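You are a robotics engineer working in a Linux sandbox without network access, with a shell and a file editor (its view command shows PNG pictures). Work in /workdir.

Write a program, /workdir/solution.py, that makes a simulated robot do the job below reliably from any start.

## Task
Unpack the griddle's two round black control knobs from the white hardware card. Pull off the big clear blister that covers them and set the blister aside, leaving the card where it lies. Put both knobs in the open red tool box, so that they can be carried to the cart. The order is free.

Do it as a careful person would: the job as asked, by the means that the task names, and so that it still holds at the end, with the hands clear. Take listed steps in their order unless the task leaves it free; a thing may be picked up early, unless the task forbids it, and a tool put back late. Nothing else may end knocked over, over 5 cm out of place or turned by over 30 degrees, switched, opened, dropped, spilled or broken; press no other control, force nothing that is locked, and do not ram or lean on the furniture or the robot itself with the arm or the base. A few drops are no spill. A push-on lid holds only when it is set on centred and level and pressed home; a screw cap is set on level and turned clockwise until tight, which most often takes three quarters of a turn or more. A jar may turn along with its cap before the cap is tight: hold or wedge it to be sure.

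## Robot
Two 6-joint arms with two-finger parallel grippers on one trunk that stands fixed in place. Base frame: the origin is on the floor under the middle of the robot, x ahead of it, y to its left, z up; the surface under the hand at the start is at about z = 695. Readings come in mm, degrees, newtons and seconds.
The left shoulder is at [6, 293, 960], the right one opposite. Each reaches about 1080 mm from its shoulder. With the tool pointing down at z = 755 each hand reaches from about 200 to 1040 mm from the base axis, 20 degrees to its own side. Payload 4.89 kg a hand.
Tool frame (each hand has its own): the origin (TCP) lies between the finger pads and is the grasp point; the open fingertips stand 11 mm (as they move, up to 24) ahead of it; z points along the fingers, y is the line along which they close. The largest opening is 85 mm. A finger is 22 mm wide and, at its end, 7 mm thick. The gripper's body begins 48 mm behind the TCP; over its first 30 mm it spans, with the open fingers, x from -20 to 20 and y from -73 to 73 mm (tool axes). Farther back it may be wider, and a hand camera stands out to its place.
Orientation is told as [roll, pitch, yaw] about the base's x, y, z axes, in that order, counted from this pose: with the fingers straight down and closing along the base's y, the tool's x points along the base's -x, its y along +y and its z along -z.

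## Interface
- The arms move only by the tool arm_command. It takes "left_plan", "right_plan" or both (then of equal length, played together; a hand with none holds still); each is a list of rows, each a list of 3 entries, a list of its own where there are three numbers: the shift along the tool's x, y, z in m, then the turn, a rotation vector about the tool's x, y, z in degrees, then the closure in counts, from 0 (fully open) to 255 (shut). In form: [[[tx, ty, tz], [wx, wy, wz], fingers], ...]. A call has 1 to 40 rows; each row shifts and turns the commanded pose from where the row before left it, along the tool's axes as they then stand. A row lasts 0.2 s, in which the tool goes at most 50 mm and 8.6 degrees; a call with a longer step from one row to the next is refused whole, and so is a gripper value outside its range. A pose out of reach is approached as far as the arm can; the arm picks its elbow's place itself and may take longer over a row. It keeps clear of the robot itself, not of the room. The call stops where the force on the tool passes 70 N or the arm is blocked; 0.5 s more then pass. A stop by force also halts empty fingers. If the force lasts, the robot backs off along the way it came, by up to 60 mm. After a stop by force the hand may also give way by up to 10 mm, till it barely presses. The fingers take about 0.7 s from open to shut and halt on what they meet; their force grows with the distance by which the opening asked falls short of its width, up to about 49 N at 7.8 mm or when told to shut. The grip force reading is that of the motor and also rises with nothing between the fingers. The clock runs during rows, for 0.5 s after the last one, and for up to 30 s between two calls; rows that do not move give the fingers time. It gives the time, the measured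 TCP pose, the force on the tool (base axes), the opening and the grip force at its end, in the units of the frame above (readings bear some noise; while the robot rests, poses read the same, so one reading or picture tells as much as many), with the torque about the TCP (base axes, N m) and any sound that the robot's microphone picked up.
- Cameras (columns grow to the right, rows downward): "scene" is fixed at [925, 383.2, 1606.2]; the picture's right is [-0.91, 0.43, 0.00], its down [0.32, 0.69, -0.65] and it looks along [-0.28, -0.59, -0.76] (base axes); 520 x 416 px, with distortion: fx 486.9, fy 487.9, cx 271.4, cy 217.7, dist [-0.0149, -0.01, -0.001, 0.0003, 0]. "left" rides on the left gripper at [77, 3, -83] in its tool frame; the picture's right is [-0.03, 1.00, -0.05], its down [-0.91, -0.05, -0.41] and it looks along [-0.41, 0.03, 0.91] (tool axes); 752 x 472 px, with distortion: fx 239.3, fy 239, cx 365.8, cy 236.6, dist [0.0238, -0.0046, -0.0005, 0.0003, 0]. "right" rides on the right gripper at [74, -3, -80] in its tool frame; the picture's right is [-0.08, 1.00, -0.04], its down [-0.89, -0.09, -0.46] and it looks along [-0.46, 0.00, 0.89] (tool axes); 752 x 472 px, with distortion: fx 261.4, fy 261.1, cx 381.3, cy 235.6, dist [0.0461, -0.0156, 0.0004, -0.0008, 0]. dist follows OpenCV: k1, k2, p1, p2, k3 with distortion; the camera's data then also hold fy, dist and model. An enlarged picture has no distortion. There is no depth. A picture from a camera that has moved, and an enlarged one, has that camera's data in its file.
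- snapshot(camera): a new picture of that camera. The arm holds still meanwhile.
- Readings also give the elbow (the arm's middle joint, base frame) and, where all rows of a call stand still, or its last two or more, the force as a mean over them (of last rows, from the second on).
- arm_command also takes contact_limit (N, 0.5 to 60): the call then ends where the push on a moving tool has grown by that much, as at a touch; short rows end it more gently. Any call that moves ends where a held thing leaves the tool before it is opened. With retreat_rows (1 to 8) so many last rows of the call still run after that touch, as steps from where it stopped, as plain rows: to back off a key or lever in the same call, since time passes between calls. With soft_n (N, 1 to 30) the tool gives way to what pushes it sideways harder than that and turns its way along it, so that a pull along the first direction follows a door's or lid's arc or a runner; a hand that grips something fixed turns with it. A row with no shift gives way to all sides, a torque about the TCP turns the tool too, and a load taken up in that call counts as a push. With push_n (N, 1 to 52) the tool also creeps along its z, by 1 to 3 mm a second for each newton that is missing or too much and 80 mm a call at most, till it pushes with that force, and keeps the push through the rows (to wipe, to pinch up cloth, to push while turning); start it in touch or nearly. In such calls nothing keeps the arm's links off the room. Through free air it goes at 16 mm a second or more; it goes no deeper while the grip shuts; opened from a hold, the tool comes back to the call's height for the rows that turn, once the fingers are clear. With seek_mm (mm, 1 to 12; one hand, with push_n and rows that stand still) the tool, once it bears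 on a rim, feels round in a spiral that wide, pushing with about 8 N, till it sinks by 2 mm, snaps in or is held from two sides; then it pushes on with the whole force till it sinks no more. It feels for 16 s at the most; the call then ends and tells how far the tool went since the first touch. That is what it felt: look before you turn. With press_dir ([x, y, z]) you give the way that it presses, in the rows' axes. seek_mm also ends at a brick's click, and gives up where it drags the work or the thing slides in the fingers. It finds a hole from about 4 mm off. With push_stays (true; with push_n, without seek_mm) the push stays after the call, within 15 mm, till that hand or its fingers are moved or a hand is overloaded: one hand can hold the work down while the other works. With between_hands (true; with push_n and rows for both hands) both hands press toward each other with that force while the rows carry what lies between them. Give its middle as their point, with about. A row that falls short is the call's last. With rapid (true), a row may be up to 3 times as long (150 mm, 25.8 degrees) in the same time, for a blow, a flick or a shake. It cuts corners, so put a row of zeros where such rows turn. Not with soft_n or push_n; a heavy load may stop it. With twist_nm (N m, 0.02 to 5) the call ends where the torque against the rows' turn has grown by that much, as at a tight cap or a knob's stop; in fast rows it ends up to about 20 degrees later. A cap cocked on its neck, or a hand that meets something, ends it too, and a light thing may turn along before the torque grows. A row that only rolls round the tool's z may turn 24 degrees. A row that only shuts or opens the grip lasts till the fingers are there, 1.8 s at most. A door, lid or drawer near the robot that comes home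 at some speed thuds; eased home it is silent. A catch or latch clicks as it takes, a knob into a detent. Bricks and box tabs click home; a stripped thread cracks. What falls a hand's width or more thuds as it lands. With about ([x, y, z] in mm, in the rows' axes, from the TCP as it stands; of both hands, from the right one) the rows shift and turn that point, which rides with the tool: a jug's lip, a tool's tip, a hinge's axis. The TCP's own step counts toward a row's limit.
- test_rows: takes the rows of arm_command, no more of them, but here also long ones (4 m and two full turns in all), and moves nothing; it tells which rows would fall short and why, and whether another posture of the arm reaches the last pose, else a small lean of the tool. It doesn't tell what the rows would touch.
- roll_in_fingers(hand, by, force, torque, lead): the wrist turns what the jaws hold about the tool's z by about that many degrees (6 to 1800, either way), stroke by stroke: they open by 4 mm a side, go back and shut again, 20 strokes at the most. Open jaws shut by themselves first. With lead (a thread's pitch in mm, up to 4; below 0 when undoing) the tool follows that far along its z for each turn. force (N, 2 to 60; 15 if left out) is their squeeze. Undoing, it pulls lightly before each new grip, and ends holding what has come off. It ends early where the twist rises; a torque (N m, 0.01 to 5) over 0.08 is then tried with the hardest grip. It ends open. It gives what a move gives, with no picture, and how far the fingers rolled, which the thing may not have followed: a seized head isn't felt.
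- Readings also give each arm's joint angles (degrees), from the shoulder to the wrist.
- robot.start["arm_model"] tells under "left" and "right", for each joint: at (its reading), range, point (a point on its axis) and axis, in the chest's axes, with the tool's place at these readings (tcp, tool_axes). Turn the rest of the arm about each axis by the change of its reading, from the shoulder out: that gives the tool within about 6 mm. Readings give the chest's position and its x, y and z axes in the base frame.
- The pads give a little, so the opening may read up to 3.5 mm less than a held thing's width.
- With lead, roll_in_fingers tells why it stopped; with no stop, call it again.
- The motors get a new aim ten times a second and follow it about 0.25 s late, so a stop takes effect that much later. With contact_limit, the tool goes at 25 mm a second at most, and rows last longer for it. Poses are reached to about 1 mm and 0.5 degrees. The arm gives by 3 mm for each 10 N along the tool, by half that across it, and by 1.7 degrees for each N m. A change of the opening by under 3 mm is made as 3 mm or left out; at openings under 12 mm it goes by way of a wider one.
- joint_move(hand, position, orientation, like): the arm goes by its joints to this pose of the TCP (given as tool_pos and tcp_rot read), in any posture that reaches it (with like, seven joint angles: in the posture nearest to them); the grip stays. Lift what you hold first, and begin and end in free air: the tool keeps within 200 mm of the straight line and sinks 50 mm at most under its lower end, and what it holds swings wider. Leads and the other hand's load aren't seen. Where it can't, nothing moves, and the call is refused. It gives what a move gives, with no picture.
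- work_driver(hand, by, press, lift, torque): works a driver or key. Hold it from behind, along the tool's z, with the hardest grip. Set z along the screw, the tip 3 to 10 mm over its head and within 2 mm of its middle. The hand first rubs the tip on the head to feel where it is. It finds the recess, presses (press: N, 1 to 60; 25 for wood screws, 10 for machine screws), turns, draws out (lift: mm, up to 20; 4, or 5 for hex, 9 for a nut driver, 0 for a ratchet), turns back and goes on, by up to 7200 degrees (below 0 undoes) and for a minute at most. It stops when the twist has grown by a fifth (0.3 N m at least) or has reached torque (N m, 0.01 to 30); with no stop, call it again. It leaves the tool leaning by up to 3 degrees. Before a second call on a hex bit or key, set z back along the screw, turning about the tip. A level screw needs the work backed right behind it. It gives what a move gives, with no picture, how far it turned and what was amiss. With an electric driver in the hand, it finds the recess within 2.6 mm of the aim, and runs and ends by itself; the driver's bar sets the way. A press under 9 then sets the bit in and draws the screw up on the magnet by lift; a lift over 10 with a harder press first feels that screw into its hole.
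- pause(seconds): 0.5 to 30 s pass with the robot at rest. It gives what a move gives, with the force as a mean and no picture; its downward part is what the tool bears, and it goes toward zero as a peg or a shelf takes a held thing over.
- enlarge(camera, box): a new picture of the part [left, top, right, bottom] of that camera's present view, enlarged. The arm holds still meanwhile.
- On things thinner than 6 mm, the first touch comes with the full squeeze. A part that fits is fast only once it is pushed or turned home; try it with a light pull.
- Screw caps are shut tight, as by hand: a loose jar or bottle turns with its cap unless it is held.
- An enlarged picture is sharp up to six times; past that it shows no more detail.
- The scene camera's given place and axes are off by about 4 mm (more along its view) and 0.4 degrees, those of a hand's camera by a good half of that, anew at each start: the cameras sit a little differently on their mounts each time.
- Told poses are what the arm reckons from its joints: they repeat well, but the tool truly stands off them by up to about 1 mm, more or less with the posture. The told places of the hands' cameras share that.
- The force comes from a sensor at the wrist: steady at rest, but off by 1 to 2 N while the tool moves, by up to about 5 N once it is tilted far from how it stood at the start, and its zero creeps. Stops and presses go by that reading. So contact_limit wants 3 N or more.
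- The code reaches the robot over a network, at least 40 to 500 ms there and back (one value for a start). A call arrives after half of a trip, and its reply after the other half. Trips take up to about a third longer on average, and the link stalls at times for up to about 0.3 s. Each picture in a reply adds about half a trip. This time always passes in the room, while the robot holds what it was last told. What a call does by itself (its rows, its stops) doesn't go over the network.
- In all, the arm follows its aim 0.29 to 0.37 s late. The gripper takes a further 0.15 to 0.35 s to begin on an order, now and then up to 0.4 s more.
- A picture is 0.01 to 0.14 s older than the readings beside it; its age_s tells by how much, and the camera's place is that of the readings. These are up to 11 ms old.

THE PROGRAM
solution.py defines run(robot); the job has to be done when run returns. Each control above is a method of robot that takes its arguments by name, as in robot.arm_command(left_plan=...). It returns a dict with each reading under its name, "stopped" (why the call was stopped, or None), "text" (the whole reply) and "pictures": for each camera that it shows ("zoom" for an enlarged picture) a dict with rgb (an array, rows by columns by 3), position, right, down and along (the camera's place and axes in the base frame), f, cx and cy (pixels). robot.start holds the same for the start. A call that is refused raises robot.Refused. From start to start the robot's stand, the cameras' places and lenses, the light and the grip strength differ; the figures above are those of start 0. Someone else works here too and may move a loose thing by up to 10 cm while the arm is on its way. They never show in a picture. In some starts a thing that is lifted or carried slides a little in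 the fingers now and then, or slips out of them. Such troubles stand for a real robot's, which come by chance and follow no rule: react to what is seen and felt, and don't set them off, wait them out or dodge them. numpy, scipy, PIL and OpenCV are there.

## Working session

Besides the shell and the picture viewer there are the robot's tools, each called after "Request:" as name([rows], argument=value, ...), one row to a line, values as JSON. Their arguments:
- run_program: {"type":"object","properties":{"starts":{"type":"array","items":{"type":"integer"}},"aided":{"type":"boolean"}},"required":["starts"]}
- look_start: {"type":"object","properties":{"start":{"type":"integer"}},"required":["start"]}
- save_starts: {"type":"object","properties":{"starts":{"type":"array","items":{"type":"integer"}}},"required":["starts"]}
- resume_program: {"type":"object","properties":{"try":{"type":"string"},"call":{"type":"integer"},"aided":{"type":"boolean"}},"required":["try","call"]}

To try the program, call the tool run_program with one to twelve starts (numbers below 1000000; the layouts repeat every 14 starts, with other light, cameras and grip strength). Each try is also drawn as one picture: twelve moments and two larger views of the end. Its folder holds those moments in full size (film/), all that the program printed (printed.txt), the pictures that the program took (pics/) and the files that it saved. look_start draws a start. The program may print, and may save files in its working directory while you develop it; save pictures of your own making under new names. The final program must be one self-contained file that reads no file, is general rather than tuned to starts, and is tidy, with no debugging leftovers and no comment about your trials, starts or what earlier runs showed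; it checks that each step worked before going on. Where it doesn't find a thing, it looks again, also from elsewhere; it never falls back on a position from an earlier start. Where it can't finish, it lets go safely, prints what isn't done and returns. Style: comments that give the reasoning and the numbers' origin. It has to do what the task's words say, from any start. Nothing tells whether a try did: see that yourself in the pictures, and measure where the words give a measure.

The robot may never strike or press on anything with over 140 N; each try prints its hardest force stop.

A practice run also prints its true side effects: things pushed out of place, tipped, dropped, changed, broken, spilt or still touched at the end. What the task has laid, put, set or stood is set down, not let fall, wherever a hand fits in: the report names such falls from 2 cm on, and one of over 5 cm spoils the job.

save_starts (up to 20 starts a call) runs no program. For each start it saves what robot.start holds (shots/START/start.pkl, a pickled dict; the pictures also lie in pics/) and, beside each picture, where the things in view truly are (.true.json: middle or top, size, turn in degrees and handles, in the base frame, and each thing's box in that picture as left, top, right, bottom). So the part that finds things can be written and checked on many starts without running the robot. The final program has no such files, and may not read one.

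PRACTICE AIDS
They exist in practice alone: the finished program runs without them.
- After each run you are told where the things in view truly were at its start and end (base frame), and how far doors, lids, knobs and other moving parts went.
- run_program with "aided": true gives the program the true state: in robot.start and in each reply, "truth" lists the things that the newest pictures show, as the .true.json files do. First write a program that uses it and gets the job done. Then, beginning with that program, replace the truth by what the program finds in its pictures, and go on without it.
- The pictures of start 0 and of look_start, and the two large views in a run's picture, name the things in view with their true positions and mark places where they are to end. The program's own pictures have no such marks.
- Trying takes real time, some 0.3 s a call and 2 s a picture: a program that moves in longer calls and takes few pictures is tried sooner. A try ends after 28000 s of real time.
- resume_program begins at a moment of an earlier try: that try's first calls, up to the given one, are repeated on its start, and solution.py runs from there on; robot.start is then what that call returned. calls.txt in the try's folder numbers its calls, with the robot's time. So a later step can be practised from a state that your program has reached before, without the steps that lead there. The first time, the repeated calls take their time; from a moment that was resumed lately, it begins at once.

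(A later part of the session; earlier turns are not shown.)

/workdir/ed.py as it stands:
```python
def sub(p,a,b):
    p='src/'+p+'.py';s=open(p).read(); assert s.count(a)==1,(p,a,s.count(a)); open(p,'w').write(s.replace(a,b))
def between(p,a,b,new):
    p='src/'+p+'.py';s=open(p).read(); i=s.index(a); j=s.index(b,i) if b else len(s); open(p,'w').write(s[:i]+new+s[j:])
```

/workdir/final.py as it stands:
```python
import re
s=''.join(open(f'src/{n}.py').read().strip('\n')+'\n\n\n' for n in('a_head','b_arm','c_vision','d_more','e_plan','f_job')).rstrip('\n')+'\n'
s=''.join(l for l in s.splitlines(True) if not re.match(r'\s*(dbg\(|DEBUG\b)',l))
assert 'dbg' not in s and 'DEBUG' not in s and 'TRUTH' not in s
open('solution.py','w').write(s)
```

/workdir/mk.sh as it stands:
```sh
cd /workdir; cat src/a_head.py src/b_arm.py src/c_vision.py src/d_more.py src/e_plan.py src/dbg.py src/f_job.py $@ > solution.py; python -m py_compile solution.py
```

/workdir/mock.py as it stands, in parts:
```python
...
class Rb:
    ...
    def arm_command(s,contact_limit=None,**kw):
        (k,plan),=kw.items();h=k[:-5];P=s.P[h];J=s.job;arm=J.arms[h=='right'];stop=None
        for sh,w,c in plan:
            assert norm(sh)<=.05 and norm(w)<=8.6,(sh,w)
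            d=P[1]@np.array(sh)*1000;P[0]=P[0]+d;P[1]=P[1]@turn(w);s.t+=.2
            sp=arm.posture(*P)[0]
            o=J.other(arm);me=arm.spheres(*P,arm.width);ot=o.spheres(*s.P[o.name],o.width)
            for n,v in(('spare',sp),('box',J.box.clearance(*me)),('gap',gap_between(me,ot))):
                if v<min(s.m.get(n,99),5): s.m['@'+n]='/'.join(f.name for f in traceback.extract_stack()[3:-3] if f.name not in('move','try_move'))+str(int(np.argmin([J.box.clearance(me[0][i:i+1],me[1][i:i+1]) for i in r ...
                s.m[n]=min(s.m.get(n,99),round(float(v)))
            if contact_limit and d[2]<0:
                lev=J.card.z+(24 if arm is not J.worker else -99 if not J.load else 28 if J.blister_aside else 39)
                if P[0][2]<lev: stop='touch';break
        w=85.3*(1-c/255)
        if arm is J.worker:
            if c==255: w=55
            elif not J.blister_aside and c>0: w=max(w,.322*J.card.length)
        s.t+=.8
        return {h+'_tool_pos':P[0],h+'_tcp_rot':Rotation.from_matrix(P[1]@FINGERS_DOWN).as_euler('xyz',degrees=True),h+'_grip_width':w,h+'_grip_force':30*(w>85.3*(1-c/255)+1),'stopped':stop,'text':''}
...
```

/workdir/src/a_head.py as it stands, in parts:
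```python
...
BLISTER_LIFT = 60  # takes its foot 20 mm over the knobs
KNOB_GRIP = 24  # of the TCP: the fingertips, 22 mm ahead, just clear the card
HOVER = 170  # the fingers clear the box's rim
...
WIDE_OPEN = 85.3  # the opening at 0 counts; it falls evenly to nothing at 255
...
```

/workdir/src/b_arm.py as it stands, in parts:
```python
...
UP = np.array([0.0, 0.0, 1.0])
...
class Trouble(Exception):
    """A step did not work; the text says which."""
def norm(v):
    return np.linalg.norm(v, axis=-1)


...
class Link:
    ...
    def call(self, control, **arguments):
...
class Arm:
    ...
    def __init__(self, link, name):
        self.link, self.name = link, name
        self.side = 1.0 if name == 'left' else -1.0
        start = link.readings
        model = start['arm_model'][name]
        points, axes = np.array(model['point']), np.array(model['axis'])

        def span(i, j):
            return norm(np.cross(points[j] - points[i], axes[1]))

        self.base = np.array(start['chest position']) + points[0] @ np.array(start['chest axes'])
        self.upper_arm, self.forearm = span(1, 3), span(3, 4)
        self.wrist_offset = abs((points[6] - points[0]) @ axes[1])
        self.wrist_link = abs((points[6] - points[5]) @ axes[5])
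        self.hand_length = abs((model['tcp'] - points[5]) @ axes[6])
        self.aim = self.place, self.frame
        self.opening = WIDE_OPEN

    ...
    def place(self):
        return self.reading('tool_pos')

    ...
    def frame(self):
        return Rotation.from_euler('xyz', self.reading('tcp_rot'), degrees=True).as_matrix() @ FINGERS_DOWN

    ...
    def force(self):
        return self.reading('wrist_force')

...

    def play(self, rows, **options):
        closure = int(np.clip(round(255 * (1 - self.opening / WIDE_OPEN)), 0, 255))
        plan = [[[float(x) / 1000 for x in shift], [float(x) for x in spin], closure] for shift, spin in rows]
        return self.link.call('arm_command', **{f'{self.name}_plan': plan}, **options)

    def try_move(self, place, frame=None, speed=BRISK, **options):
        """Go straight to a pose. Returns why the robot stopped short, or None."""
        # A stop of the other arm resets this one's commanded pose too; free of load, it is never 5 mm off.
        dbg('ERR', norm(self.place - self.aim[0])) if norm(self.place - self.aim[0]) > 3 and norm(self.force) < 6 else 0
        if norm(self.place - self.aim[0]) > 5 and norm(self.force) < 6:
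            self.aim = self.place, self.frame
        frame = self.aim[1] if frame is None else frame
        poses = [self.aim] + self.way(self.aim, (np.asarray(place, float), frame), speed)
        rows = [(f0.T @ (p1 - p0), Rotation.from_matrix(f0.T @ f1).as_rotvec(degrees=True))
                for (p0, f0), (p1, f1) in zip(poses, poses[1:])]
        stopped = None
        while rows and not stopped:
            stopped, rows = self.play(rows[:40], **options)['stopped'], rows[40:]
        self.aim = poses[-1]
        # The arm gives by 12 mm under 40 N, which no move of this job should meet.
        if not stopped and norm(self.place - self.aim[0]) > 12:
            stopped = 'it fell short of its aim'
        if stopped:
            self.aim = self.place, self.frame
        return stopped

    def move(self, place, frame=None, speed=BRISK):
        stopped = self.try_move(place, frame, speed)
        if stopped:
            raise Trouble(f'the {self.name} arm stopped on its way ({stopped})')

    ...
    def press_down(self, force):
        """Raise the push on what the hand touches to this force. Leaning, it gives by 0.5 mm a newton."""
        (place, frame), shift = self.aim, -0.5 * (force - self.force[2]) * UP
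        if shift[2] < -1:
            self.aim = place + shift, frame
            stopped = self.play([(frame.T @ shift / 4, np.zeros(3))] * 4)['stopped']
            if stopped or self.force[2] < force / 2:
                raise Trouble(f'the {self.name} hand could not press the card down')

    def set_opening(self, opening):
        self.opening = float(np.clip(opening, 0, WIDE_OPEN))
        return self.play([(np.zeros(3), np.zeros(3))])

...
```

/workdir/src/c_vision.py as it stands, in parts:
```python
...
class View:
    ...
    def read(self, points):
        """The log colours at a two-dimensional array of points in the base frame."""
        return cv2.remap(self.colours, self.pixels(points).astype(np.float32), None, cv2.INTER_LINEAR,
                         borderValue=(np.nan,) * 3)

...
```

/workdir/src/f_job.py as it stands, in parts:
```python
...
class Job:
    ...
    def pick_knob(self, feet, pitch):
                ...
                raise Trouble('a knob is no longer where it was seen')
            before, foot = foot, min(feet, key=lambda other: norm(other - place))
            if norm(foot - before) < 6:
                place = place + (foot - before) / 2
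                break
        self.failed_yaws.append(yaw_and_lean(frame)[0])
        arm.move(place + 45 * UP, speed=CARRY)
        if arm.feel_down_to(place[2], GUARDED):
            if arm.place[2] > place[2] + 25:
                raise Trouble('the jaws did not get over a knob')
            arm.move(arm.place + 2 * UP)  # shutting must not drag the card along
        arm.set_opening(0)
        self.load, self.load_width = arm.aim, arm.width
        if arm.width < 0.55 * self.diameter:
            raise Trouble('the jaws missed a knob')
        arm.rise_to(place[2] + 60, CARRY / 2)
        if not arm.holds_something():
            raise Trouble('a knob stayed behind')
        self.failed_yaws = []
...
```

```bash
cd /workdir; for s in 28 36 37; do echo == $s; grep -B3 -A2 -m1 "passed its limit" runs/019_start$s/log.txt | cut -c1-190; done; echo; awk '/^TOUCH/{f=1} f{print} /^DOWN/{exit}' runs/019_start36/log.txt | grep -v "snapshot\|^card\|^STUDY" | sed 's/stops so far: 1, the hardest at 70 N//' | cut -c1-150 | head -40;  grep -c ERR runs/019*/log.txt
```

```text
== 28
knobs [[608.4, -157.8, 696.1], [648.9, -109.8, 696.1]] [(0.8543325940568739, 0.8394820690155029), (0.6948210430567807, 1.0637550354003906)]
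61 128.9 r 6 [609.2, -158.2, 765.0] [0.0, 10.2, 77.8] F [0.1, 0.0, -0.1] w 70.4 0.1 
62 131.4 r 9 [609.3, -158.1, 720.2] [0.0, 10.2, 77.8] F [0.2, -0.3, -0.6] w 70.4 0.0 
63 132.8 r 1 [608.9, -157.7, 724.2] [0.5, 10.0, 77.9] F [-4.4, 0.3, 7.6] w 49.7 60.4 stops so far: 1, the hardest at 87 N | stopped in row 1 (right hand): the force on the tool passed its li
64 135.4 r 9 [609.7, -157.9, 782.9] [0.4, 10.1, 77.9] F [-0.1, -0.2, -1.0] w 49.7 62.8 stops so far: 1, the hardest at 87 N
65 136.3 r 1 [609.7, -157.9, 782.7] [0.4, 10.1, 77.9] F [0.0, -0.3, -1.1] w 49.7 62.7 stops so far: 1, the hardest at 87 N
== 36
knobs [[596.9, -45.4, 777.9], [653.9, 5.6, 777.9]] [(0.9062134602936024, 0.9713549017906189), (0.6848454580952701, 1.2495986223220825)]
72 160.0 l 6 [599.4, -46.2, 847.7] [-0.2, 15.0, 2.0] F [0.0, 0.2, 0.6] w 78.0 0.0 
73 162.8 l 9 [599.3, -46.3, 802.6] [-0.2, 15.0, 2.0] F [0.0, 0.4, 0.4] w 78.0 0.0 
74 164.2 l 1 [600.0, -47.1, 806.1] [0.0, 14.7, 2.1] F [-1.7, -2.2, 5.3] w 55.9 27.1 stops so far: 1, the hardest at 70 N | stopped in row 1 (left hand): the force on the tool passed its limi
ERR 4.794804598697218
75 166.9 l 9 [599.9, -46.0, 864.1] [0.1, 14.7, 2.1] F [-0.1, 0.0, -0.5] w 55.9 58.8 stops so far: 1, the hardest at 70 N
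== 37
knobs [[543.0, 513.2, 785.7]] [(0.8419332376032176, 0.796759843826294)]
86 200.1 l 6 [542.5, 512.2, 854.4] [-0.1, 9.8, 31.3] F [0.9, 0.5, -0.6] w 77.1 0.0 
87 202.8 l 9 [542.9, 512.6, 809.6] [-0.1, 9.8, 31.3] F [0.6, 0.9, -0.6] w 77.1 0.0 
88 204.3 l 1 [542.8, 512.3, 812.6] [-0.1, 9.6, 31.2] F [-0.3, -0.8, 4.0] w 56.3 57.3 stops so far: 1, the hardest at 70 N | stopped in row 1 (left hand): the force on the tool passed its lim
ERR 3.005307713708277
89 207.0 l 9 [542.6, 512.5, 872.2] [-0.1, 9.6, 31.2] F [0.8, 0.4, -1.2] w 56.3 57.9 stops so far: 1, the hardest at 70 N

TOUCH 3.8990264912688417
23 58.8 l 4 [526.1, 24.9, 801.3] [0.0, -33.8, -47.9] F [2.2, -3.8, 24.8] w 43.7 0.2 
24 61.0 r 6 [622.8, -21.2, 894.4] [-0.1, -0.1, 42.4] F [0.2, 0.2, -0.3] w 85.1 0.0 
26 63.5 r 6 [623.0, -20.6, 849.7] [-0.1, -0.1, 42.4] F [0.1, 0.2, -0.1] w 85.1 0.1 
27 66.6 r 11 [623.1, -21.7, 818.7] [-0.1, -0.1, 42.4] F [0.3, 0.6, 0.1] w 85.1 0.1 
28 68.0 r 1 [624.4, -21.5, 819.8] [-0.3, -0.1, 42.3] F [3.1, 0.0, 1.0] w 77.3 27.9 
29 69.1 r 1 [624.2, -21.5, 819.8] [-0.3, -0.1, 42.3] F [2.7, -0.2, 1.1] w 77.3 27.9 
30 70.2 r 1 [624.0, -21.5, 819.9] [-0.3, -0.1, 42.3] F [4.0, 0.4, -3.3] w 77.3 27.6 
31 71.3 r 1 [623.4, -21.5, 822.6] [0.0, 0.0, 42.4] F [1.9, 0.5, -0.6] w 77.3 28.2 heard: pop
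32 72.3 r 1 [622.9, -21.6, 824.8] [-0.1, 0.0, 42.4] F [0.1, 0.5, -0.2] w 77.3 28.1 
33 73.4 r 1 [623.3, -21.1, 826.7] [-0.1, -0.1, 42.3] F [0.5, 0.5, -0.3] w 77.3 28.4 
34 74.5 r 1 [622.9, -21.3, 829.3] [-0.1, -0.1, 42.4] F [0.3, 0.0, -0.2] w 77.3 28.3 
35 75.6 r 1 [623.5, -21.6, 830.6] [-0.1, -0.1, 42.4] F [0.2, 0.5, -0.6] w 77.3 28.0 
36 76.7 r 1 [623.3, -21.7, 833.0] [-0.1, -0.1, 42.4] F [0.0, 0.4, -0.8] w 77.3 28.2 
37 77.7 r 1 [623.8, -21.1, 834.7] [-0.1, -0.1, 42.4] F [-0.1, 0.5, -0.7] w 77.3 28.0 
38 79.0 r 1 [623.3, -21.2, 836.8] [-0.1, -0.1, 42.4] F [0.0, 0.2, -0.6] w 77.3 27.9 
39 80.0 r 1 [623.4, -21.3, 836.7] [-0.1, -0.1, 42.4] F [-0.3, 0.6, -0.7] w 77.3 27.6 
40 82.5 r 8 [623.1, -21.2, 878.8] [-0.1, 0.0, 42.4] F [0.2, 0.5, -0.8] w 77.3 27.7 
41 84.2 l 9 [526.6, 26.8, 826.1] [0.1, -32.9, -47.8] F [2.7, 0.4, -0.3] w 48.1 0.0 stopped in row 6 (left hand): the held thing left the tool; the com
42 86.5 l 7 [527.6, 26.5, 853.0] [0.1, -32.8, -47.8] F [2.4, 0.1, -0.2] w 48.1 0.1 
43 89.3 l 9 [457.7, 26.8, 1058.5] [0.1, -32.9, -47.8] F [2.7, -0.1, 0.4] w 48.1 0.0 
44 93.1 l 15 [444.4, 487.2, 1178.3] [-0.2, 0.1, 0.2] F [0.6, 0.2, 1.0] w 48.1 0.1 
45 97.2 r 16 [584.2, 42.7, 878.7] [-0.1, -0.1, -47.6] F [0.2, 0.6, -0.6] w 77.3 27.8 
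46 100.2 r 11 [709.1, 157.0, 878.6] [-0.1, -0.1, -47.5] F [-0.3, 0.3, -0.1] w 72.0 1.7 
47 102.9 r 9 [709.6, 157.7, 833.9] [0.0, -0.1, -47.5] F [-0.1, 0.4, -0.3] w 72.0 2.2 
48 105.4 r 18 [709.0, 157.6, 820.7] [-0.1, -0.1, -47.5] F [0.5, 0.0, 0.5] w 72.0 1.9 stopped in row 9 (right hand): TOUCH
49 106.5 r 1 [709.0, 157.6, 820.7] [-0.1, -0.1, -47.5] F [0.3, 0.0, -0.2] w 72.0 1.8 
50 107.6 r 1 [709.0, 157.7, 820.7] [-0.1, -0.1, -47.5] F [0.4, 0.0, 0.3] w 72.0 2.0 
51 108.7 r 1 [709.0, 157.7, 820.7] [-0.1, -0.1, -47.5] F [0.0, 0.3, 0.4] w 72.0 1.7 
52 110.2 r 1 [709.0, 157.7, 820.6] [-0.1, -0.1, -47.5] F [0.5, 0.4, 0.0] w 84.9 0.2 
53 112.8 r 9 [709.5, 157.3, 880.7] [0.0, -0.1, -47.5] F [0.1, 0.3, -0.9] w 84.9 0.0 
54 114.9 r 6 [709.6, 157.5, 947.8] [0.0, -0.1, -47.5] F [-0.1, 0.6, -0.6] w 84.9 0.0 
55 118.8 r 15 [676.6, 133.9, 1073.7] [0.0, -0.3, 33.7] F [0.5, 0.6, -0.3] w 84.9 0.0 
57 123.5 r 17 [565.5, 60.0, 948.1] [-0.1, -0.1, 130.1] F [0.2, 0.5, -0.1] w 84.9 0.1 
58 125.3 r 5 [565.4, 60.0, 934.2] [0.0, -0.1, 130.0] F [0.2, 0.4, 0.2] w 84.9 0.0 
60 127.5 r 5 [565.1, 60.1, 947.9] [0.0, -0.1, 130.0] F [-0.1, 0.3, -0.2] w 84.9 0.1 
61 134.2 r 29 [599.3, 13.2, 984.9] [0.2, -0.1, -70.0] F [0.4, 1.0, 0.1] w 84.9 0.1 
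63 139.1 r 17 [614.0, 58.2, 1038.9] [0.1, 0.0, 30.6] F [0.0, 0.0, -0.4] w 84.9 0.1 
BLISTER Blister(foot=array([710. , 151.5, 784.6]), yaw=132.28336332379254, tilt=array([ 4.1, -6. , -0.1])) 0.5921168923377991 None
65 142.6 r 7 [652.8, -9.4, 977.9] [0.0, -0.1, 24.2] F [0.1, 0.4, -0.1] w 84.9 0.1 
runs/019_start28/log.txt:4
runs/019_start32/log.txt:2
runs/019_start34/log.txt:1
runs/019_start35/log.txt:1
runs/019_start36/log.txt:6
runs/019_start37/log.txt:6
```

```bash
cd /workdir && grep -h -B1 ERR runs/019*/log.txt | grep -v "^--" | sed 's/stops so far: 1, the hardest at .. N//' | cut -c1-125 | paste - - | cut -c1-150; cat > t18.py <<'E'
import re,glob,sys
for f in sorted(glob.glob(f'runs/{sys.argv[1]}_start*/log.txt')):
    L=open(f).read().split('\n');z=None;prev=None;o=[]
    for l in L:
        if l.startswith('PICK'): z=float(l.split(']')[0].split()[-1])
        m=re.match(r'\d+ [\d.]+ \w (\d+) (\[.*?\]) (\[.*?\]) F (\[.*?\]) w ([\d.]+) ([\d.]+)',l)
        if m:
            cur=(eval(m[2]),eval(m[3]),eval(m[4]),float(m[5]),float(m[6]))
            if z and cur[4]>20 and prev[4]<5: o.append(f"p{prev[1][1]:.0f} {prev[0][2]-z:.1f}>{cur[0][2]-z:.1f} F{cur[2][2]:.0f} w{cur[3]:.0f}{'!' if 'limit' in l or 'passed' in l else ''}");z=None
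            prev=cur
    print(f[5:16],' | '.join(o))
E
python t18.py '01[469]'
```

```text
65 136.3 r 1 [609.7, -157.9, 782.7] [0.4, 10.1, 77.9] F [0.0, -0.3, -1.1] w 49.7 62.7 	ERR 3.0942649328182443
66 138.9 r 9 [610.3, -157.2, 888.5] [0.4, 10.1, 77.9] F [0.1, -0.3, -1.1] w 49.7 62.9 	ERR 4.207795438386369
67 145.0 r 27 [898.8, -126.9, 887.3] [-0.4, 10.0, -85.8] F [-0.3, 0.2, 0.0] w 49.1 58.3 	ERR 3.7363711005771685
box Box(x=958.9157739685504, y=-200.1914745880311, z=695.0514880638881, yaw=44.076369492426714, width=185.4874675280018, leng	ERR 3.482100511175465
48 104.6 r 11 [721.6, 156.2, 883.5] [0.3, 0.2, -54.5] F [-0.1, -0.1, -0.4] w 75.2 27.7 	ERR 3.1804160954495058
49 107.2 r 9 [722.3, 156.5, 838.5] [0.3, 0.2, -54.6] F [0.0, 0.0, 0.5] w 75.2 28.3 	ERR 3.2330950707787434
30 80.3 r 4 [419.6, 395.0, 788.3] [0.3, -33.8, 8.5] F [-1.6, -1.4, 26.8] w 44.4 5.1 	ERR 3.4543400587145587
61 122.5 r 1 [614.7, -91.2, 734.8] [0.0, 0.0, 7.3] F [1.0, 1.1, 4.6] w 50.0 40.0 	ERR 3.6966713387612997
74 164.2 l 1 [600.0, -47.1, 806.1] [0.0, 14.7, 2.1] F [-1.7, -2.2, 5.3] w 55.9 27.1  | stopped in row 1 (left hand): the forc	ERR 4.794804598697218
77 170.5 l 8 [599.2, -45.7, 966.9] [0.1, 14.7, 2.1] F [-0.4, 0.3, -0.1] w 55.9 58.8 	ERR 3.3574722782600106
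78 175.2 l 19 [890.8, 29.7, 966.7] [-0.3, 20.0, 93.8] F [1.5, -0.2, -0.3] w 55.7 56.4 	ERR 3.191799085859325
box Box(x=1018.765369401887, y=-6.799597383276721, z=776.9007501233272, yaw=54.534814582178775, width=229.1599171970685, leng	ERR 3.227290369119276
82 186.3 l 24 [900.1, 25.3, 829.0] [-0.2, 20.0, 93.7] F [1.5, -0.1, 0.2] w 55.7 56.7 	ERR 3.543400717110786
83 187.6 l 2 [900.0, 25.3, 823.6] [-0.3, 20.0, 93.7] F [1.8, -0.2, -0.1] w 55.7 56.9 	ERR 3.9026033904382462
30 76.5 r 4 [458.7, 419.1, 808.6] [0.2, -33.8, 11.4] F [-2.5, -2.6, 26.5] w 48.3 5.8 	ERR 3.2805143079718375
88 204.3 l 1 [542.8, 512.3, 812.6] [-0.1, 9.6, 31.2] F [-0.3, -0.8, 4.0] w 56.3 57.3  | stopped in row 1 (left hand): the for	ERR 3.005307713708277
92 215.5 l 18 [809.8, 738.2, 994.1] [0.4, 10.1, -62.5] F [0.4, -0.9, -0.5] w 56.3 57.6 	ERR 4.516700306063443
box Box(x=817.0201299370246, y=745.9263388168334, z=784.6674104422352, yaw=87.11707028196419, width=211.86660935825907, lengt	ERR 4.518660543828701
96 224.6 l 27 [810.6, 738.1, 840.1] [0.4, 10.1, -62.5] F [0.6, -0.5, -0.4] w 56.3 57.5 	ERR 3.9517329357732494
97 225.9 l 2 [810.4, 738.3, 831.1] [0.4, 10.1, -62.5] F [1.1, -0.6, -0.3] w 56.3 56.7 	ERR 3.474333559328263
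014_start20 p-0 22.9>26.0 F8 w54 | p15 24.4>28.0 F9 w54 | p15 24.5>28.1 F9 w54 | p15 25.0>28.1 F6 w54 | p15 24.0>28.1 F14 w54 | p15 24.5>28.2 F9 w54 | p15 24.9>28.3 F12 w54 | p15 24.7>28.0 F6 w54
014_start21 p-10 24.1>28.0 F10 w50 | p10 24.9>27.4 F6 w50
014_start22 p0 23.0>26.6 F7 w56 | p15 24.3>27.3 F6 w59
014_start23 p-0 24.0>26.2 F4 w57 | p10 24.8>27.4 F5 w57
014_start24 p15 25.3>28.5 F7 w50 | p-0 25.1>27.1 F5 w49
014_start25 p10 24.7>26.9 F5 w53 | p10 24.3>26.9 F4 w54 | p-15 24.7>27.5 F3 w49
014_start26 p10 23.7>23.9 F1 w65 | p15 26.0>26.5 F4 w61
014_start27 p-0 23.7>26.7 F6 w57 | p10 24.4>28.5 F11 w56
016_start15 p0 23.8>25.7 F5 w57 | p0 24.0>25.8 F8 w57
016_start20 p-0 24.4>25.8 F4 w55 | p10 23.9>27.5 F8 w54
016_start28 p10 24.9>27.9 F9 w51 | p10 24.6>26.6 F5 w54
016_start29 p0 25.3>27.3 F4 w58 | p10 23.9>28.6 F14 w56
016_start30 p15 25.0>25.5 F1 w61 | p15 24.2>28.3 F10 w56
016_start31 p15 24.5>27.0 F7 w61 | p15 25.0>24.5 F0 w62
016_start32 p15 32.4>32.5 F-1 w56 | p10 24.7>27.9 F6 w55
016_start33 p0 22.9>26.6 F13 w53 | p0 24.5>26.8 F6 w51
019_start28 p10 24.1>28.1 F8 w50! | p10 23.9>25.9 F6 w54
019_start32 p15 24.7>27.9 F10 w57 | p10 24.6>27.9 F8 w55
019_start34 p0 24.7>25.2 F4 w54 | p10 24.8>26.9 F5 w54
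019_start35 p0 24.4>27.1 F5 w50 | p15 23.8>24.2 F1 w58
019_start36 p15 24.7>28.2 F5 w56! | p-15 23.9>25.1 F1 w61
019_start37 p0 24.2>25.3 F5 w58 | p10 23.9>26.9 F4 w56!
```

```bash
cd /workdir && python - <<'E'
from ed import *
sub('a_head',"KNOB_GRIP = 24  # of the TCP: the fingertips, 22 mm ahead, just clear the card","KNOB_GRIP = 30  # of the TCP: shut and leaning, the fingertips reach up to 28 mm below it")
sub('b_arm','''        return self.link.call('arm_command', **{f'{self.name}_plan': plan}, **options)
''','''        stopped = self.link.call('arm_command', **{f'{self.name}_plan': plan}, **options)['stopped']
        if stopped:
            self.aim = self.place, self.frame
        return stopped
''')
sub('b_arm','''    def play(self, rows, **options):
''','''    def play(self, rows, **options):
        """Send rows of shifts and turns. Returns why the robot stopped short, or None."""
''')
between('b_arm',"        stopped = None\n        while rows","    def move(self",'''        self.aim, stopped = poses[-1], None
        while rows and not stopped:
            stopped, rows = self.play(rows[:40], **options), rows[40:]
        # The arm gives by 12 mm under 40 N, which no move of this job should meet.
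        if norm(self.place - self.aim[0]) > 12:
            self.aim, stopped = (self.place, self.frame), 'it fell short of its aim'
        return stopped

''')
sub('b_arm','''            stopped = self.play([(frame.T @ shift / 4, np.zeros(3))] * 4)['stopped']
            if stopped or self.force[2] < force / 2:''','''            if self.play([(frame.T @ shift / 4, np.zeros(3))] * 4) or self.force[2] < force / 2:''')
sub('b_arm',"        return self.play([(np.zeros(3), np.zeros(3))])","        self.play([(np.zeros(3), np.zeros(3))])")
sub('b_arm',"        self.aim = self.place, self.frame\n        self.opening = WIDE_OPEN","        self.aim = self.place, self.frame  # the commanded pose, from which the next row counts\n        self.opening = WIDE_OPEN")
sub('f_job',"            arm.move(arm.place + 2 * UP)  # shutting must not drag the card along","            arm.move(arm.place + 8 * UP)  # the fingertips advance by that much as they shut")
sub('f_job',"if arm.place[2] > place[2] + 25:\n                raise Trouble('the jaws did not get over a knob')","if arm.place[2] > place[2] + 15:\n                raise Trouble('the jaws did not get over a knob')")
E
sed -i 's/else 28 if J.blister_aside/else 34 if J.blister_aside/' mock.py
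grep -n -B6 -A16 "fingertips advance" src/f_job.py; grep -B3 -A3 "32.5\|TOUCH" runs/016_start32/log.txt | grep -A4 -B2 "l [0-9]* .*row.*TOUCH" | sed -n 8,22p | cut -c1-170
```

```text
379-                break
380-        self.failed_yaws.append(yaw_and_lean(frame)[0])
381-        arm.move(place + 45 * UP, speed=CARRY)
382-        if arm.feel_down_to(place[2], GUARDED):
383-            if arm.place[2] > place[2] + 15:
384-                raise Trouble('the jaws did not get over a knob')
385:            arm.move(arm.place + 8 * UP)  # the fingertips advance by that much as they shut
386-        arm.set_opening(0)
387-        self.load, self.load_width = arm.aim, arm.width
388-        if arm.width < 0.55 * self.diameter:
389-            raise Trouble('the jaws missed a knob')
390-        arm.rise_to(place[2] + 60, CARRY / 2)
391-        if not arm.holds_something():
392-            raise Trouble('a knob stayed behind')
393-        self.failed_yaws = []
394-
395-    def lower_into_box(self, plan):
396-        """Set the knob down and come out again the same way; tell whether the floor was reached."""
397-        arm, (place, frame) = plan.arm, plan.floor
398-        last_stretch = place + 0.15 * (plan.entry[0] - place)
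399-        stopped = arm.try_move(last_stretch, frame, GUARDED, contact_limit=7)
400-        if not stopped:
401-            self.feel_for_support(place[2])
--
82 198.9 l 26 [964.7, 20.9, 841.7] [-0.4, 30.4, 106.0] F [1.5, -0.8, -0.8] w 55.7 50.4 stops so far: 1, the hardest at 70 N
83 200.2 l 2 [964.5, 21.0, 833.7] [-0.3, 30.4, 106.1] F [2.3, -0.1, -1.0] w 55.7 49.7 stops so far: 1, the hardest at 70 N
84 202.3 l 18 [964.6, 20.7, 824.6] [-0.4, 30.4, 106.0] F [2.2, -0.7, 1.0] w 55.7 50.0 stops so far: 1, the hardest at 70 N | stopped in row 7 (left hand): TOUCH
85 203.4 l 1 [964.6, 20.7, 824.6] [-0.3, 30.4, 106.1] F [2.3, -0.8, 0.0] w 55.7 49.2 stops so far: 1, the hardest at 70 N
SETDOWN -1.8112335643463666
86 204.8 l 1 [964.6, 20.7, 824.6] [-0.3, 30.4, 106.1] F [2.6, -1.0, 0.1] w 70.1 0.1 stops so far: 1, the hardest at 70 N
--
--
106 255.9 l 26 [928.7, 85.5, 831.7] [0.0, 10.3, 96.2] F [0.3, -0.7, -1.3] w 55.2 49.0 stops so far: 1, the hardest at 70 N
107 257.1 l 2 [928.6, 85.4, 824.2] [0.0, 10.3, 96.2] F [0.0, -0.5, -1.1] w 55.2 49.2 stops so far: 1, the hardest at 70 N
108 259.6 l 18 [928.8, 85.4, 813.1] [0.0, 10.2, 96.2] F [0.3, -0.7, 0.8] w 55.2 49.0 stops so far: 1, the hardest at 70 N | stopped in row 9 (left hand): TOUCH
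109 260.7 l 1 [928.8, 85.5, 813.1] [0.0, 10.3, 96.2] F [0.6, -0.4, -0.1] w 55.2 48.8 stops so far: 1, the hardest at 70 N
SETDOWN -13.311233564346367
110 262.2 l 1 [928.9, 85.4, 813.0] [0.2, 9.8, 96.2] F [-0.1, -1.0, -0.2] w 70.7 0.1 stops so far: 1, the hardest at 70 N
```

```bash
cd /workdir && python - <<'E'
from ed import *
sub('f_job',"arm.move(arm.place + 8 * UP)  # the fingertips advance by that much as they shut","arm.move(arm.place + 4 * UP)  # the fingertips advance as they shut")
sub('f_job',"if arm.place[2] > place[2] + 15:\n","if arm.place[2] > place[2] + 18:  # the pads would miss the skirt\n")
E
python final.py && python lint.py; export OMP_NUM_THREADS=1; (python mock.py 0 7 0 > o0.txt & python mock.py 7 14 0 > o1.txt; wait); cut -c1-170 o0.txt o1.txt; sh mk.sh
```

```text
unused globals set()
unknown attrs {'Refused', 'start'}
unused attrs {'__init__', 'run'}
long []
0 0 ok {'spare': 7, 'box': 26, 'gap': 12} [('right', 90, 0, 0)] [('r', 20, [-12, 22]), ('r', 20, [-5, 22])] 210 3.8
1 1 ok {'spare': 13, 'box': 25, 'gap': 10} [('left', 90, 20, 0)] [('l', 0, [25, None]), ('l', 0, [25, None])] 210 6.8
2 2 ok {'spare': 8, 'box': 22, 'gap': 20} [('right', 90, 0, 0)] [('r', 20, [-1, 17]), ('r', 30, [None, 16])] 209 2.8
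3 3 ok {'spare': 4, 'box': 18, 'gap': 26, '@spare': 'pack_knobs/pack_knob/lower_into_box'} [('right', 90, 0, 0)] [('r', 30, [None, 13]), ('r', -20, [None, 15])] 202 2.6
4 4 ok {'spare': 5, 'box': 16, 'gap': 22} [('right', 90, 0, 0)] [('l', 30, [14, None]), ('l', 10, [13, None])] 220 2.7
5 5 ok {'spare': 61, 'box': 26, 'gap': 17} [('right', 90, 0, 0)] [('r', 0, [None, 25]), ('r', 0, [None, 25])] 214 4.7
6 6 ok {'spare': 35, 'box': 15, 'gap': 18} [('left', 90, 0, 0)] [('l', 0, [24, None]), ('l', 10, [23, None])] 215 5.0
Counter({'ok': 7})
7 7 ok {'spare': 11, 'box': 21, 'gap': 18} [('right', 90, 0, 0)] [('r', 0, [14, 23]), ('r', 10, [8, 23])] 210 3.5
8 8 ok {'spare': 12, 'box': 23, 'gap': 24} [('right', -90, 0, 0)] [('l', 0, [21, 8]), ('l', 30, [20, 6])] 211 3.0
9 9 ok {'spare': 13, 'box': 28, 'gap': 21} [('left', 90, 0, 0)] [('l', 0, [24, None]), ('l', 10, [23, None])] 211 4.8
10 10 ok {'spare': 7, 'box': 14, 'gap': 16} [('right', -90, 0, 0)] [('r', 10, [15, 13]), ('r', 30, [12, 12])] 207 2.9
11 11 ok {'spare': 12, 'box': 18, 'gap': 12} [('right', 90, 0, 0)] [('r', 10, [15, 18]), ('r', 30, [12, 17])] 212 3.3
12 12 ok {'spare': 18, 'box': 26, 'gap': 15} [('left', 90, 0, 0)] [('l', 10, [22, None]), ('l', 20, [22, None])] 215 5.6
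13 13 ok {'spare': 14, 'box': 18, 'gap': 17} [('left', 90, 0, 0)] [('l', 0, [24, None]), ('l', 10, [23, None])] 214 5.0
Counter({'ok': 7})
```

Request:
run_program(starts=[38,39,40,41,42,45])

```text
start 38: the program ran to its end; ended at 221 s after 104 calls; force stops 0; side effects: none; picture: runs/020_start38/film.png
truly, at the start (base frame, mm): hardware card middle [579.0, 13.0, 719.0], turned 129.0 degrees; control knob middle [585.0, -67.0, 724.0], turned 96.0 degrees; tool box middle [988.0, -47.0, 768.0], turned -43.0 degrees; control knob middle [635.0, -27.0, 724.0], turned 133.0 degrees; cross screwdriver middle [518.0, -248.0, 719.0], turned 53.0 degrees; pliers middle [598.0, -318.0, 712.0], turned 47.0 degrees; instruction sheet middle [403.0, -155.0, 705.0], its own corners [[568.0, -137.0, 705.0], [427.0, 9.0, 705.0], [238.0, -172.0, 705.0], [379.0, -319.0, 705.0]], 100% lying open; penlight battery middle [635.0, -170.0, 711.0], turned 42.0 degrees; spanner middle [640.0, -369.0, 707.0], turned 51.0 degrees; knob blister middle [610.0, -47.0, 727.0], turned 129.0 degrees; salt mill middle [774.0, -326.0, 789.0], turned -176.0 degrees; penlight battery middle [698.0, -202.0, 711.0], turned 84.0 degrees; shelf screw middle [728.0, -255.0, 709.0], turned 121.0 degrees; torch middle [677.0, -454.0, 725.0], turned 62.0 degrees; shelf screw middle [754.0, -264.0, 709.0], turned -174.0 degrees; shelf screw middle [761.0, -241.0, 709.0], turned 66.0 degrees
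truly, at the end (base frame, mm): hardware card middle [579.0, 14.0, 719.0], turned 129.0 degrees; control knob middle [897.0, 26.0, 727.0], turned -85.0 degrees; tool box middle [988.0, -47.0, 768.0], turned -43.0 degrees; control knob middle [977.0, -19.0, 727.0], turned -31.0 degrees; lid middle [786.0, -617.0, 969.0], turned 136.0 degrees
truly, parts that move: sprung leg of the cotter pin turns from 0 (shut) to 12 (open) degrees: -0 at the start, -0 to -0 on the way, -0 at the end; left tool box latch turns from 0 (shut) to 80 (open) degrees: 80 at the start, 80 to 80 on the way, 80 at the end; right tool box latch turns from 0 (shut) to 80 (open) degrees: 80 at the start, 80 to 80 on the way, 80 at the end; tool box lid turns from 0 (shut) to 105 (open) degrees: 105 at the start, 105 to 105 on the way, 105 at the end
Done: the blister lies aside and both knobs are in the tool box.

start 39: the program ran to its end; ended at 264 s after 116 calls; force stops 0; side effects: none; picture: runs/020_start39/film.png
truly, at the start (base frame, mm): hardware card middle [586.0, 7.0, 705.0], turned 141.0 degrees; control knob middle [608.0, -67.0, 711.0], turned 141.0 degrees; tool box middle [969.0, -26.0, 751.0], turned -37.0 degrees; control knob middle [647.0, -19.0, 711.0], turned 168.0 degrees; cross screwdriver middle [567.0, -289.0, 707.0], turned 41.0 degrees; shear pin blister middle [576.0, 91.0, 700.0], turned 141.0 degrees; shear pin middle [579.0, 91.0, 697.0], turned -41.0 degrees; lid middle [826.0, -591.0, 929.0], turned 140.0 degrees; pliers middle [627.0, -314.0, 698.0], turned 51.0 degrees; salt mill middle [801.0, -319.0, 776.0], turned 2.0 degrees
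truly, at the end (base frame, mm): hardware card middle [586.0, 8.0, 705.0], turned 141.0 degrees; control knob middle [978.0, -5.0, 714.0], turned -34.0 degrees; tool box middle [969.0, -26.0, 751.0], turned -37.0 degrees; control knob middle [877.0, 20.0, 714.0], turned 69.0 degrees; lid middle [826.0, -591.0, 929.0], turned 140.0 degrees; cross screwdriver middle [567.0, -289.0, 707.0], turned 41.0 degrees
truly, parts that move: sprung leg of the cotter pin turns from 0 (shut) to 12 (open) degrees: -0 at the start, -0 to -0 on the way, -0 at the end; left tool box latch turns from 0 (shut) to 80 (open) degrees: 80 at the start, 80 to 80 on the way, 80 at the end; right tool box latch turns from 0 (shut) to 80 (open) degrees: 80 at the start, 80 to 80 on the way, 80 at the end; tool box lid turns from 0 (shut) to 105 (open) degrees: 105 at the start, 105 to 105 on the way, 105 at the end
Trying again: the load slipped out of the fingers.
Done: the blister lies aside and both knobs are in the tool box.

start 40: the program ran to its end; ended at 275 s after 106 calls; force stops 0; side effects: none; picture: runs/020_start40/film.png
truly, at the start (base frame, mm): hardware card middle [461.0, 456.0, 820.0], turned 167.0 degrees; control knob middle [523.0, 391.0, 827.0], turned 167.0 degrees; tool box middle [828.0, 685.0, 871.0], turned 7.0 degrees; control knob middle [539.0, 461.0, 827.0], turned 171.0 degrees; instruction sheet middle [446.0, 162.0, 804.0], its own corners [[567.0, 308.0, 804.0], [336.0, 316.0, 805.0], [325.0, 17.0, 804.0], [557.0, 9.0, 804.0]], 100% lying open; shear pin blister middle [408.0, 539.0, 815.0], turned 167.0 degrees; shear pin middle [411.0, 540.0, 811.0], turned -14.0 degrees; knob blister middle [531.0, 426.0, 829.0],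 turned 167.0 degrees; cotter pin blister middle [482.0, 523.0, 809.0], turned 167.0 degrees; sprung leg of the cotter pin middle [480.0, 523.0, 806.0], turned to -0.0 degrees (shut 0.0, open 12.0); cross screwdriver middle [615.0, 163.0, 820.0], turned 97.0 degrees; cotter pin middle [482.0, 524.0, 806.0], turned 15.0 degrees
truly, at the end (base frame, mm): hardware card middle [462.0, 459.0, 820.0], turned 167.0 degrees; control knob middle [809.0, 687.0, 830.0], turned 42.0 degrees; tool box middle [828.0, 685.0, 871.0], turned 7.0 degrees; control knob middle [702.0, 673.0, 830.0], turned -140.0 degrees; shear pin blister middle [409.0, 542.0, 815.0], turned 167.0 degrees; cotter pin blister middle [483.0, 525.0, 809.0], turned 167.0 degrees; knob blister middle [499.0, 623.0, 827.0], turned -103.0 degrees; shear pin middle [412.0, 543.0, 811.0], turned -14.0 degrees; sprung leg of the cotter pin middle [481.0, 526.0, 806.0], turned to -0.0 degrees (shut 0.0, open 12.0); cotter pin middle [483.0, 526.0, 806.0], turned -16.0 degrees; left tool box latch middle [721.0, 531.0, 900.0], turned to 80.0 degrees (shut 0.0, open 80.0); lid middle [430.0, 800.0, 905.0], turned -37.0 degrees
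truly, parts that move: sprung leg of the cotter pin turns from 0 (shut) to 12 (open) degrees: -0 at the start, -0 to -0 on the way, -0 at the end; left tool box latch turns from 0 (shut) to 80 (open) degrees: 80 at the start, 80 to 80 on the way, 80 at the end; tool box lid turns from 0 (shut) to 105 (open) degrees: 105 at the start, 105 to 105 on the way, 105 at the end; right tool box latch turns from 0 (shut) to 80 (open) degrees: 80 at the start, 80 to 80 on the way, 80 at the end
Done: the blister lies aside and both knobs are in the tool box.

start 41: the program ran to its end; ended at 22 s after 10 calls; force stops 0; side effects: none; picture: runs/020_start41/film.png
truly, at the start (base frame, mm): hardware card middle [459.0, 466.0, 798.0], turned 178.0 degrees; control knob middle [526.0, 407.0, 805.0], turned 123.0 degrees; tool box middle [827.0, 718.0, 856.0], turned -1.0 degrees; control knob middle [535.0, 485.0, 805.0], turned -178.0 degrees; instruction sheet middle [448.0, 175.0, 783.0], its own corners [[566.0, 321.0, 783.0], [336.0, 326.0, 783.0], [329.0, 28.0, 783.0], [559.0, 23.0, 783.0]], 100% lying open
truly, at the end (base frame, mm): hardware card middle [459.0, 466.0, 798.0], turned 178.0 degrees; control knob middle [526.0, 407.0, 805.0], turned 123.0 degrees; tool box middle [827.0, 718.0, 856.0], turned -1.0 degrees; control knob middle [535.0, 485.0, 805.0], turned -178.0 degrees
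Trying again: the left arm has no free way.
Trying again: the left arm has no free way.
Trying again: the left arm has no free way.
Trying again: the left arm has no free way.
Trying again: the left arm has no free way.
Trying again: the left arm has no free way.
Trying again: the left arm has no free way.
Trying again: the left arm has no free way.
Not done: the blister could not be set aside, and the knobs are not in the tool box.

start 42: the program ran to its end; ended at 323 s after 175 calls; force stops 0; side effects: none; picture: runs/020_start42/film.png
truly, at the start (base frame, mm): hardware card middle [590.0, -81.0, 710.0], turned 138.0 degrees; control knob middle [608.0, -156.0, 715.0], turned 138.0 degrees; tool box middle [959.0, -199.0, 760.0], turned -46.0 degrees; control knob middle [650.0, -110.0, 715.0], turned 142.0 degrees; lid middle [714.0, -456.0, 784.0], turned 66.0 degrees; shear pin blister middle [585.0, 4.0, 705.0], turned 138.0 degrees; shear pin middle [588.0, 3.0, 701.0], turned -44.0 degrees; cotter pin blister middle [633.0, -40.0, 700.0], turned 138.0 degrees; sprung leg of the cotter pin middle [633.0, -39.0, 697.0], turned to -0.0 degrees (shut 0.0, open 12.0); cotter pin middle [634.0, -39.0, 697.0], turned -22.0 degrees; penlight battery middle [599.0, -309.0, 702.0], turned 7.0 degrees; spice jar middle [714.0, -456.0, 742.0], turned 66.0 degrees; left tool box latch middle [799.0, -203.0, 788.0], turned to 80.0 degrees (shut 0.0, open 80.0); knob blister middle [629.0, -133.0, 718.0], turned 138.0 degrees; penlight battery middle [673.0, -289.0, 702.0], turned 30.0 degrees; pliers middle [537.0, -427.0, 703.0], turned 32.0 degrees
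truly, at the end (base frame, mm): hardware card middle [591.0, -81.0, 710.0], turned 138.0 degrees; control knob middle [899.0, -129.0, 718.0], turned 40.0 degrees; tool box middle [959.0, -199.0, 760.0], turned -46.0 degrees; control knob middle [950.0, -198.0, 718.0], turned 79.0 degrees; lid middle [711.0, -728.0, 945.0], turned 129.0 degrees; pliers middle [537.0, -427.0, 703.0], turned 32.0 degrees; cross screwdriver middle [453.0, -359.0, 709.0], turned 27.0 degrees; lid middle [714.0, -456.0, 784.0], turned 66.0 degrees; torch middle [596.0, -548.0, 715.0], turned 19.0 degrees; spanner middle [610.0, -449.0, 698.0], turned 50.0 degrees
truly, parts that move: sprung leg of the cotter pin turns from 0 (shut) to 12 (open) degrees: -0 at the start, -0 to -0 on the way, -0 at the end; left tool box latch turns from 0 (shut) to 80 (open) degrees: 80 at the start, 80 to 80 on the way, 80 at the end; tool box lid turns from 0 (shut) to 105 (open) degrees: 105 at the start, 105 to 105 on the way, 105 at the end; right tool box latch turns from 0 (shut) to 80 (open) degrees: 80 at the start, 80 to 80 on the way, 80 at the end; right bench drawer slides from 0 (shut) to 311 (open) mm: 0 at the start, 0 to 0 on the way, 0 at the end
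Trying again: the load slipped out of the fingers.
Trying again: the right arm stopped on its way (stopped in row 9 (right hand): the held thing left the tool; the commanded pose is now the measured one).
Trying again: the right arm stopped on its way (stopped in row 8 (right hand): the held thing left the tool; the commanded pose is now the measured one).
Trying again: the right arm stopped on its way (stopped in row 6 (right hand): the held thing left the tool; the commanded pose is now the measured one).
Done: the blister lies aside and both knobs are in the tool box.

start 45: the program ran to its end; ended at 257 s after 103 calls; force stops 0; side effects: none; picture: runs/020_start45/film.png
truly, at the start (base frame, mm): hardware card middle [637.0, -23.0, 806.0], turned 139.0 degrees; control knob middle [661.0, -111.0, 812.0], turned 153.0 degrees; tool box middle [1038.0, -144.0, 856.0], turned -42.0 degrees; control knob middle [717.0, -55.0, 812.0], turned 152.0 degrees; shear pin blister middle [629.0, 77.0, 801.0], turned 139.0 degrees; shear pin middle [632.0, 77.0, 797.0], turned -42.0 degrees; cross screwdriver middle [551.0, -360.0, 806.0], turned 24.0 degrees; instruction sheet middle [407.0, -198.0, 790.0], its own corners [[593.0, -198.0, 790.0], [454.0, -18.0, 790.0], [221.0, -198.0, 790.0], [361.0, -378.0, 790.0]], 100% lying open; cotter pin blister middle [687.0, 28.0, 795.0], turned 139.0 degrees; sprung leg of the cotter pin middle [686.0, 29.0, 792.0], turned to -0.0 degrees (shut 0.0, open 12.0); penlight battery middle [662.0, -257.0, 797.0], turned 7.0 degrees; cotter pin middle [688.0, 28.0, 792.0], turned -22.0 degrees; knob blister middle [685.0, -83.0, 816.0], turned 139.0 degrees; pliers middle [591.0, -425.0, 798.0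], turned 26.0 degrees; salt shaker middle [846.0, 210.0, 836.0], turned -13.0 degrees; penlight battery middle [742.0, -269.0, 797.0], turned 6.0 degrees
truly, at the end (base frame, mm): hardware card middle [637.0, -24.0, 806.0], turned 140.0 degrees; control knob middle [962.0, -32.0, 815.0], turned 35.0 degrees; tool box middle [1038.0, -144.0, 856.0], turned -42.0 degrees; control knob middle [1005.0, -118.0, 815.0], turned -80.0 degrees; cross screwdriver middle [551.0, -360.0, 806.0], turned 24.0 degrees; pliers middle [591.0, -425.0, 798.0], turned 26.0 degrees; torch middle [650.0, -562.0, 812.0], turned 41.0 degrees
truly, parts that move: sprung leg of the cotter pin turns from 0 (shut) to 12 (open) degrees: -0 at the start, -0 to -0 on the way, -0 at the end; left tool box latch turns from 0 (shut) to 80 (open) degrees: 80 at the start, 80 to 80 on the way, 80 at the end; right tool box latch turns from 0 (shut) to 80 (open) degrees: 80 at the start, 80 to 80 on the way, 80 at the end; tool box lid turns from 0 (shut) to 105 (open) degrees: 105 at the start, 105 to 105 on the way, 105 at the end; right bench drawer slides from 0 (shut) to 348 (open) mm: 0 at the start, 0 to 0 on the way, 0 at the end
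Done: the blister lies aside and both knobs are in the tool box.
```

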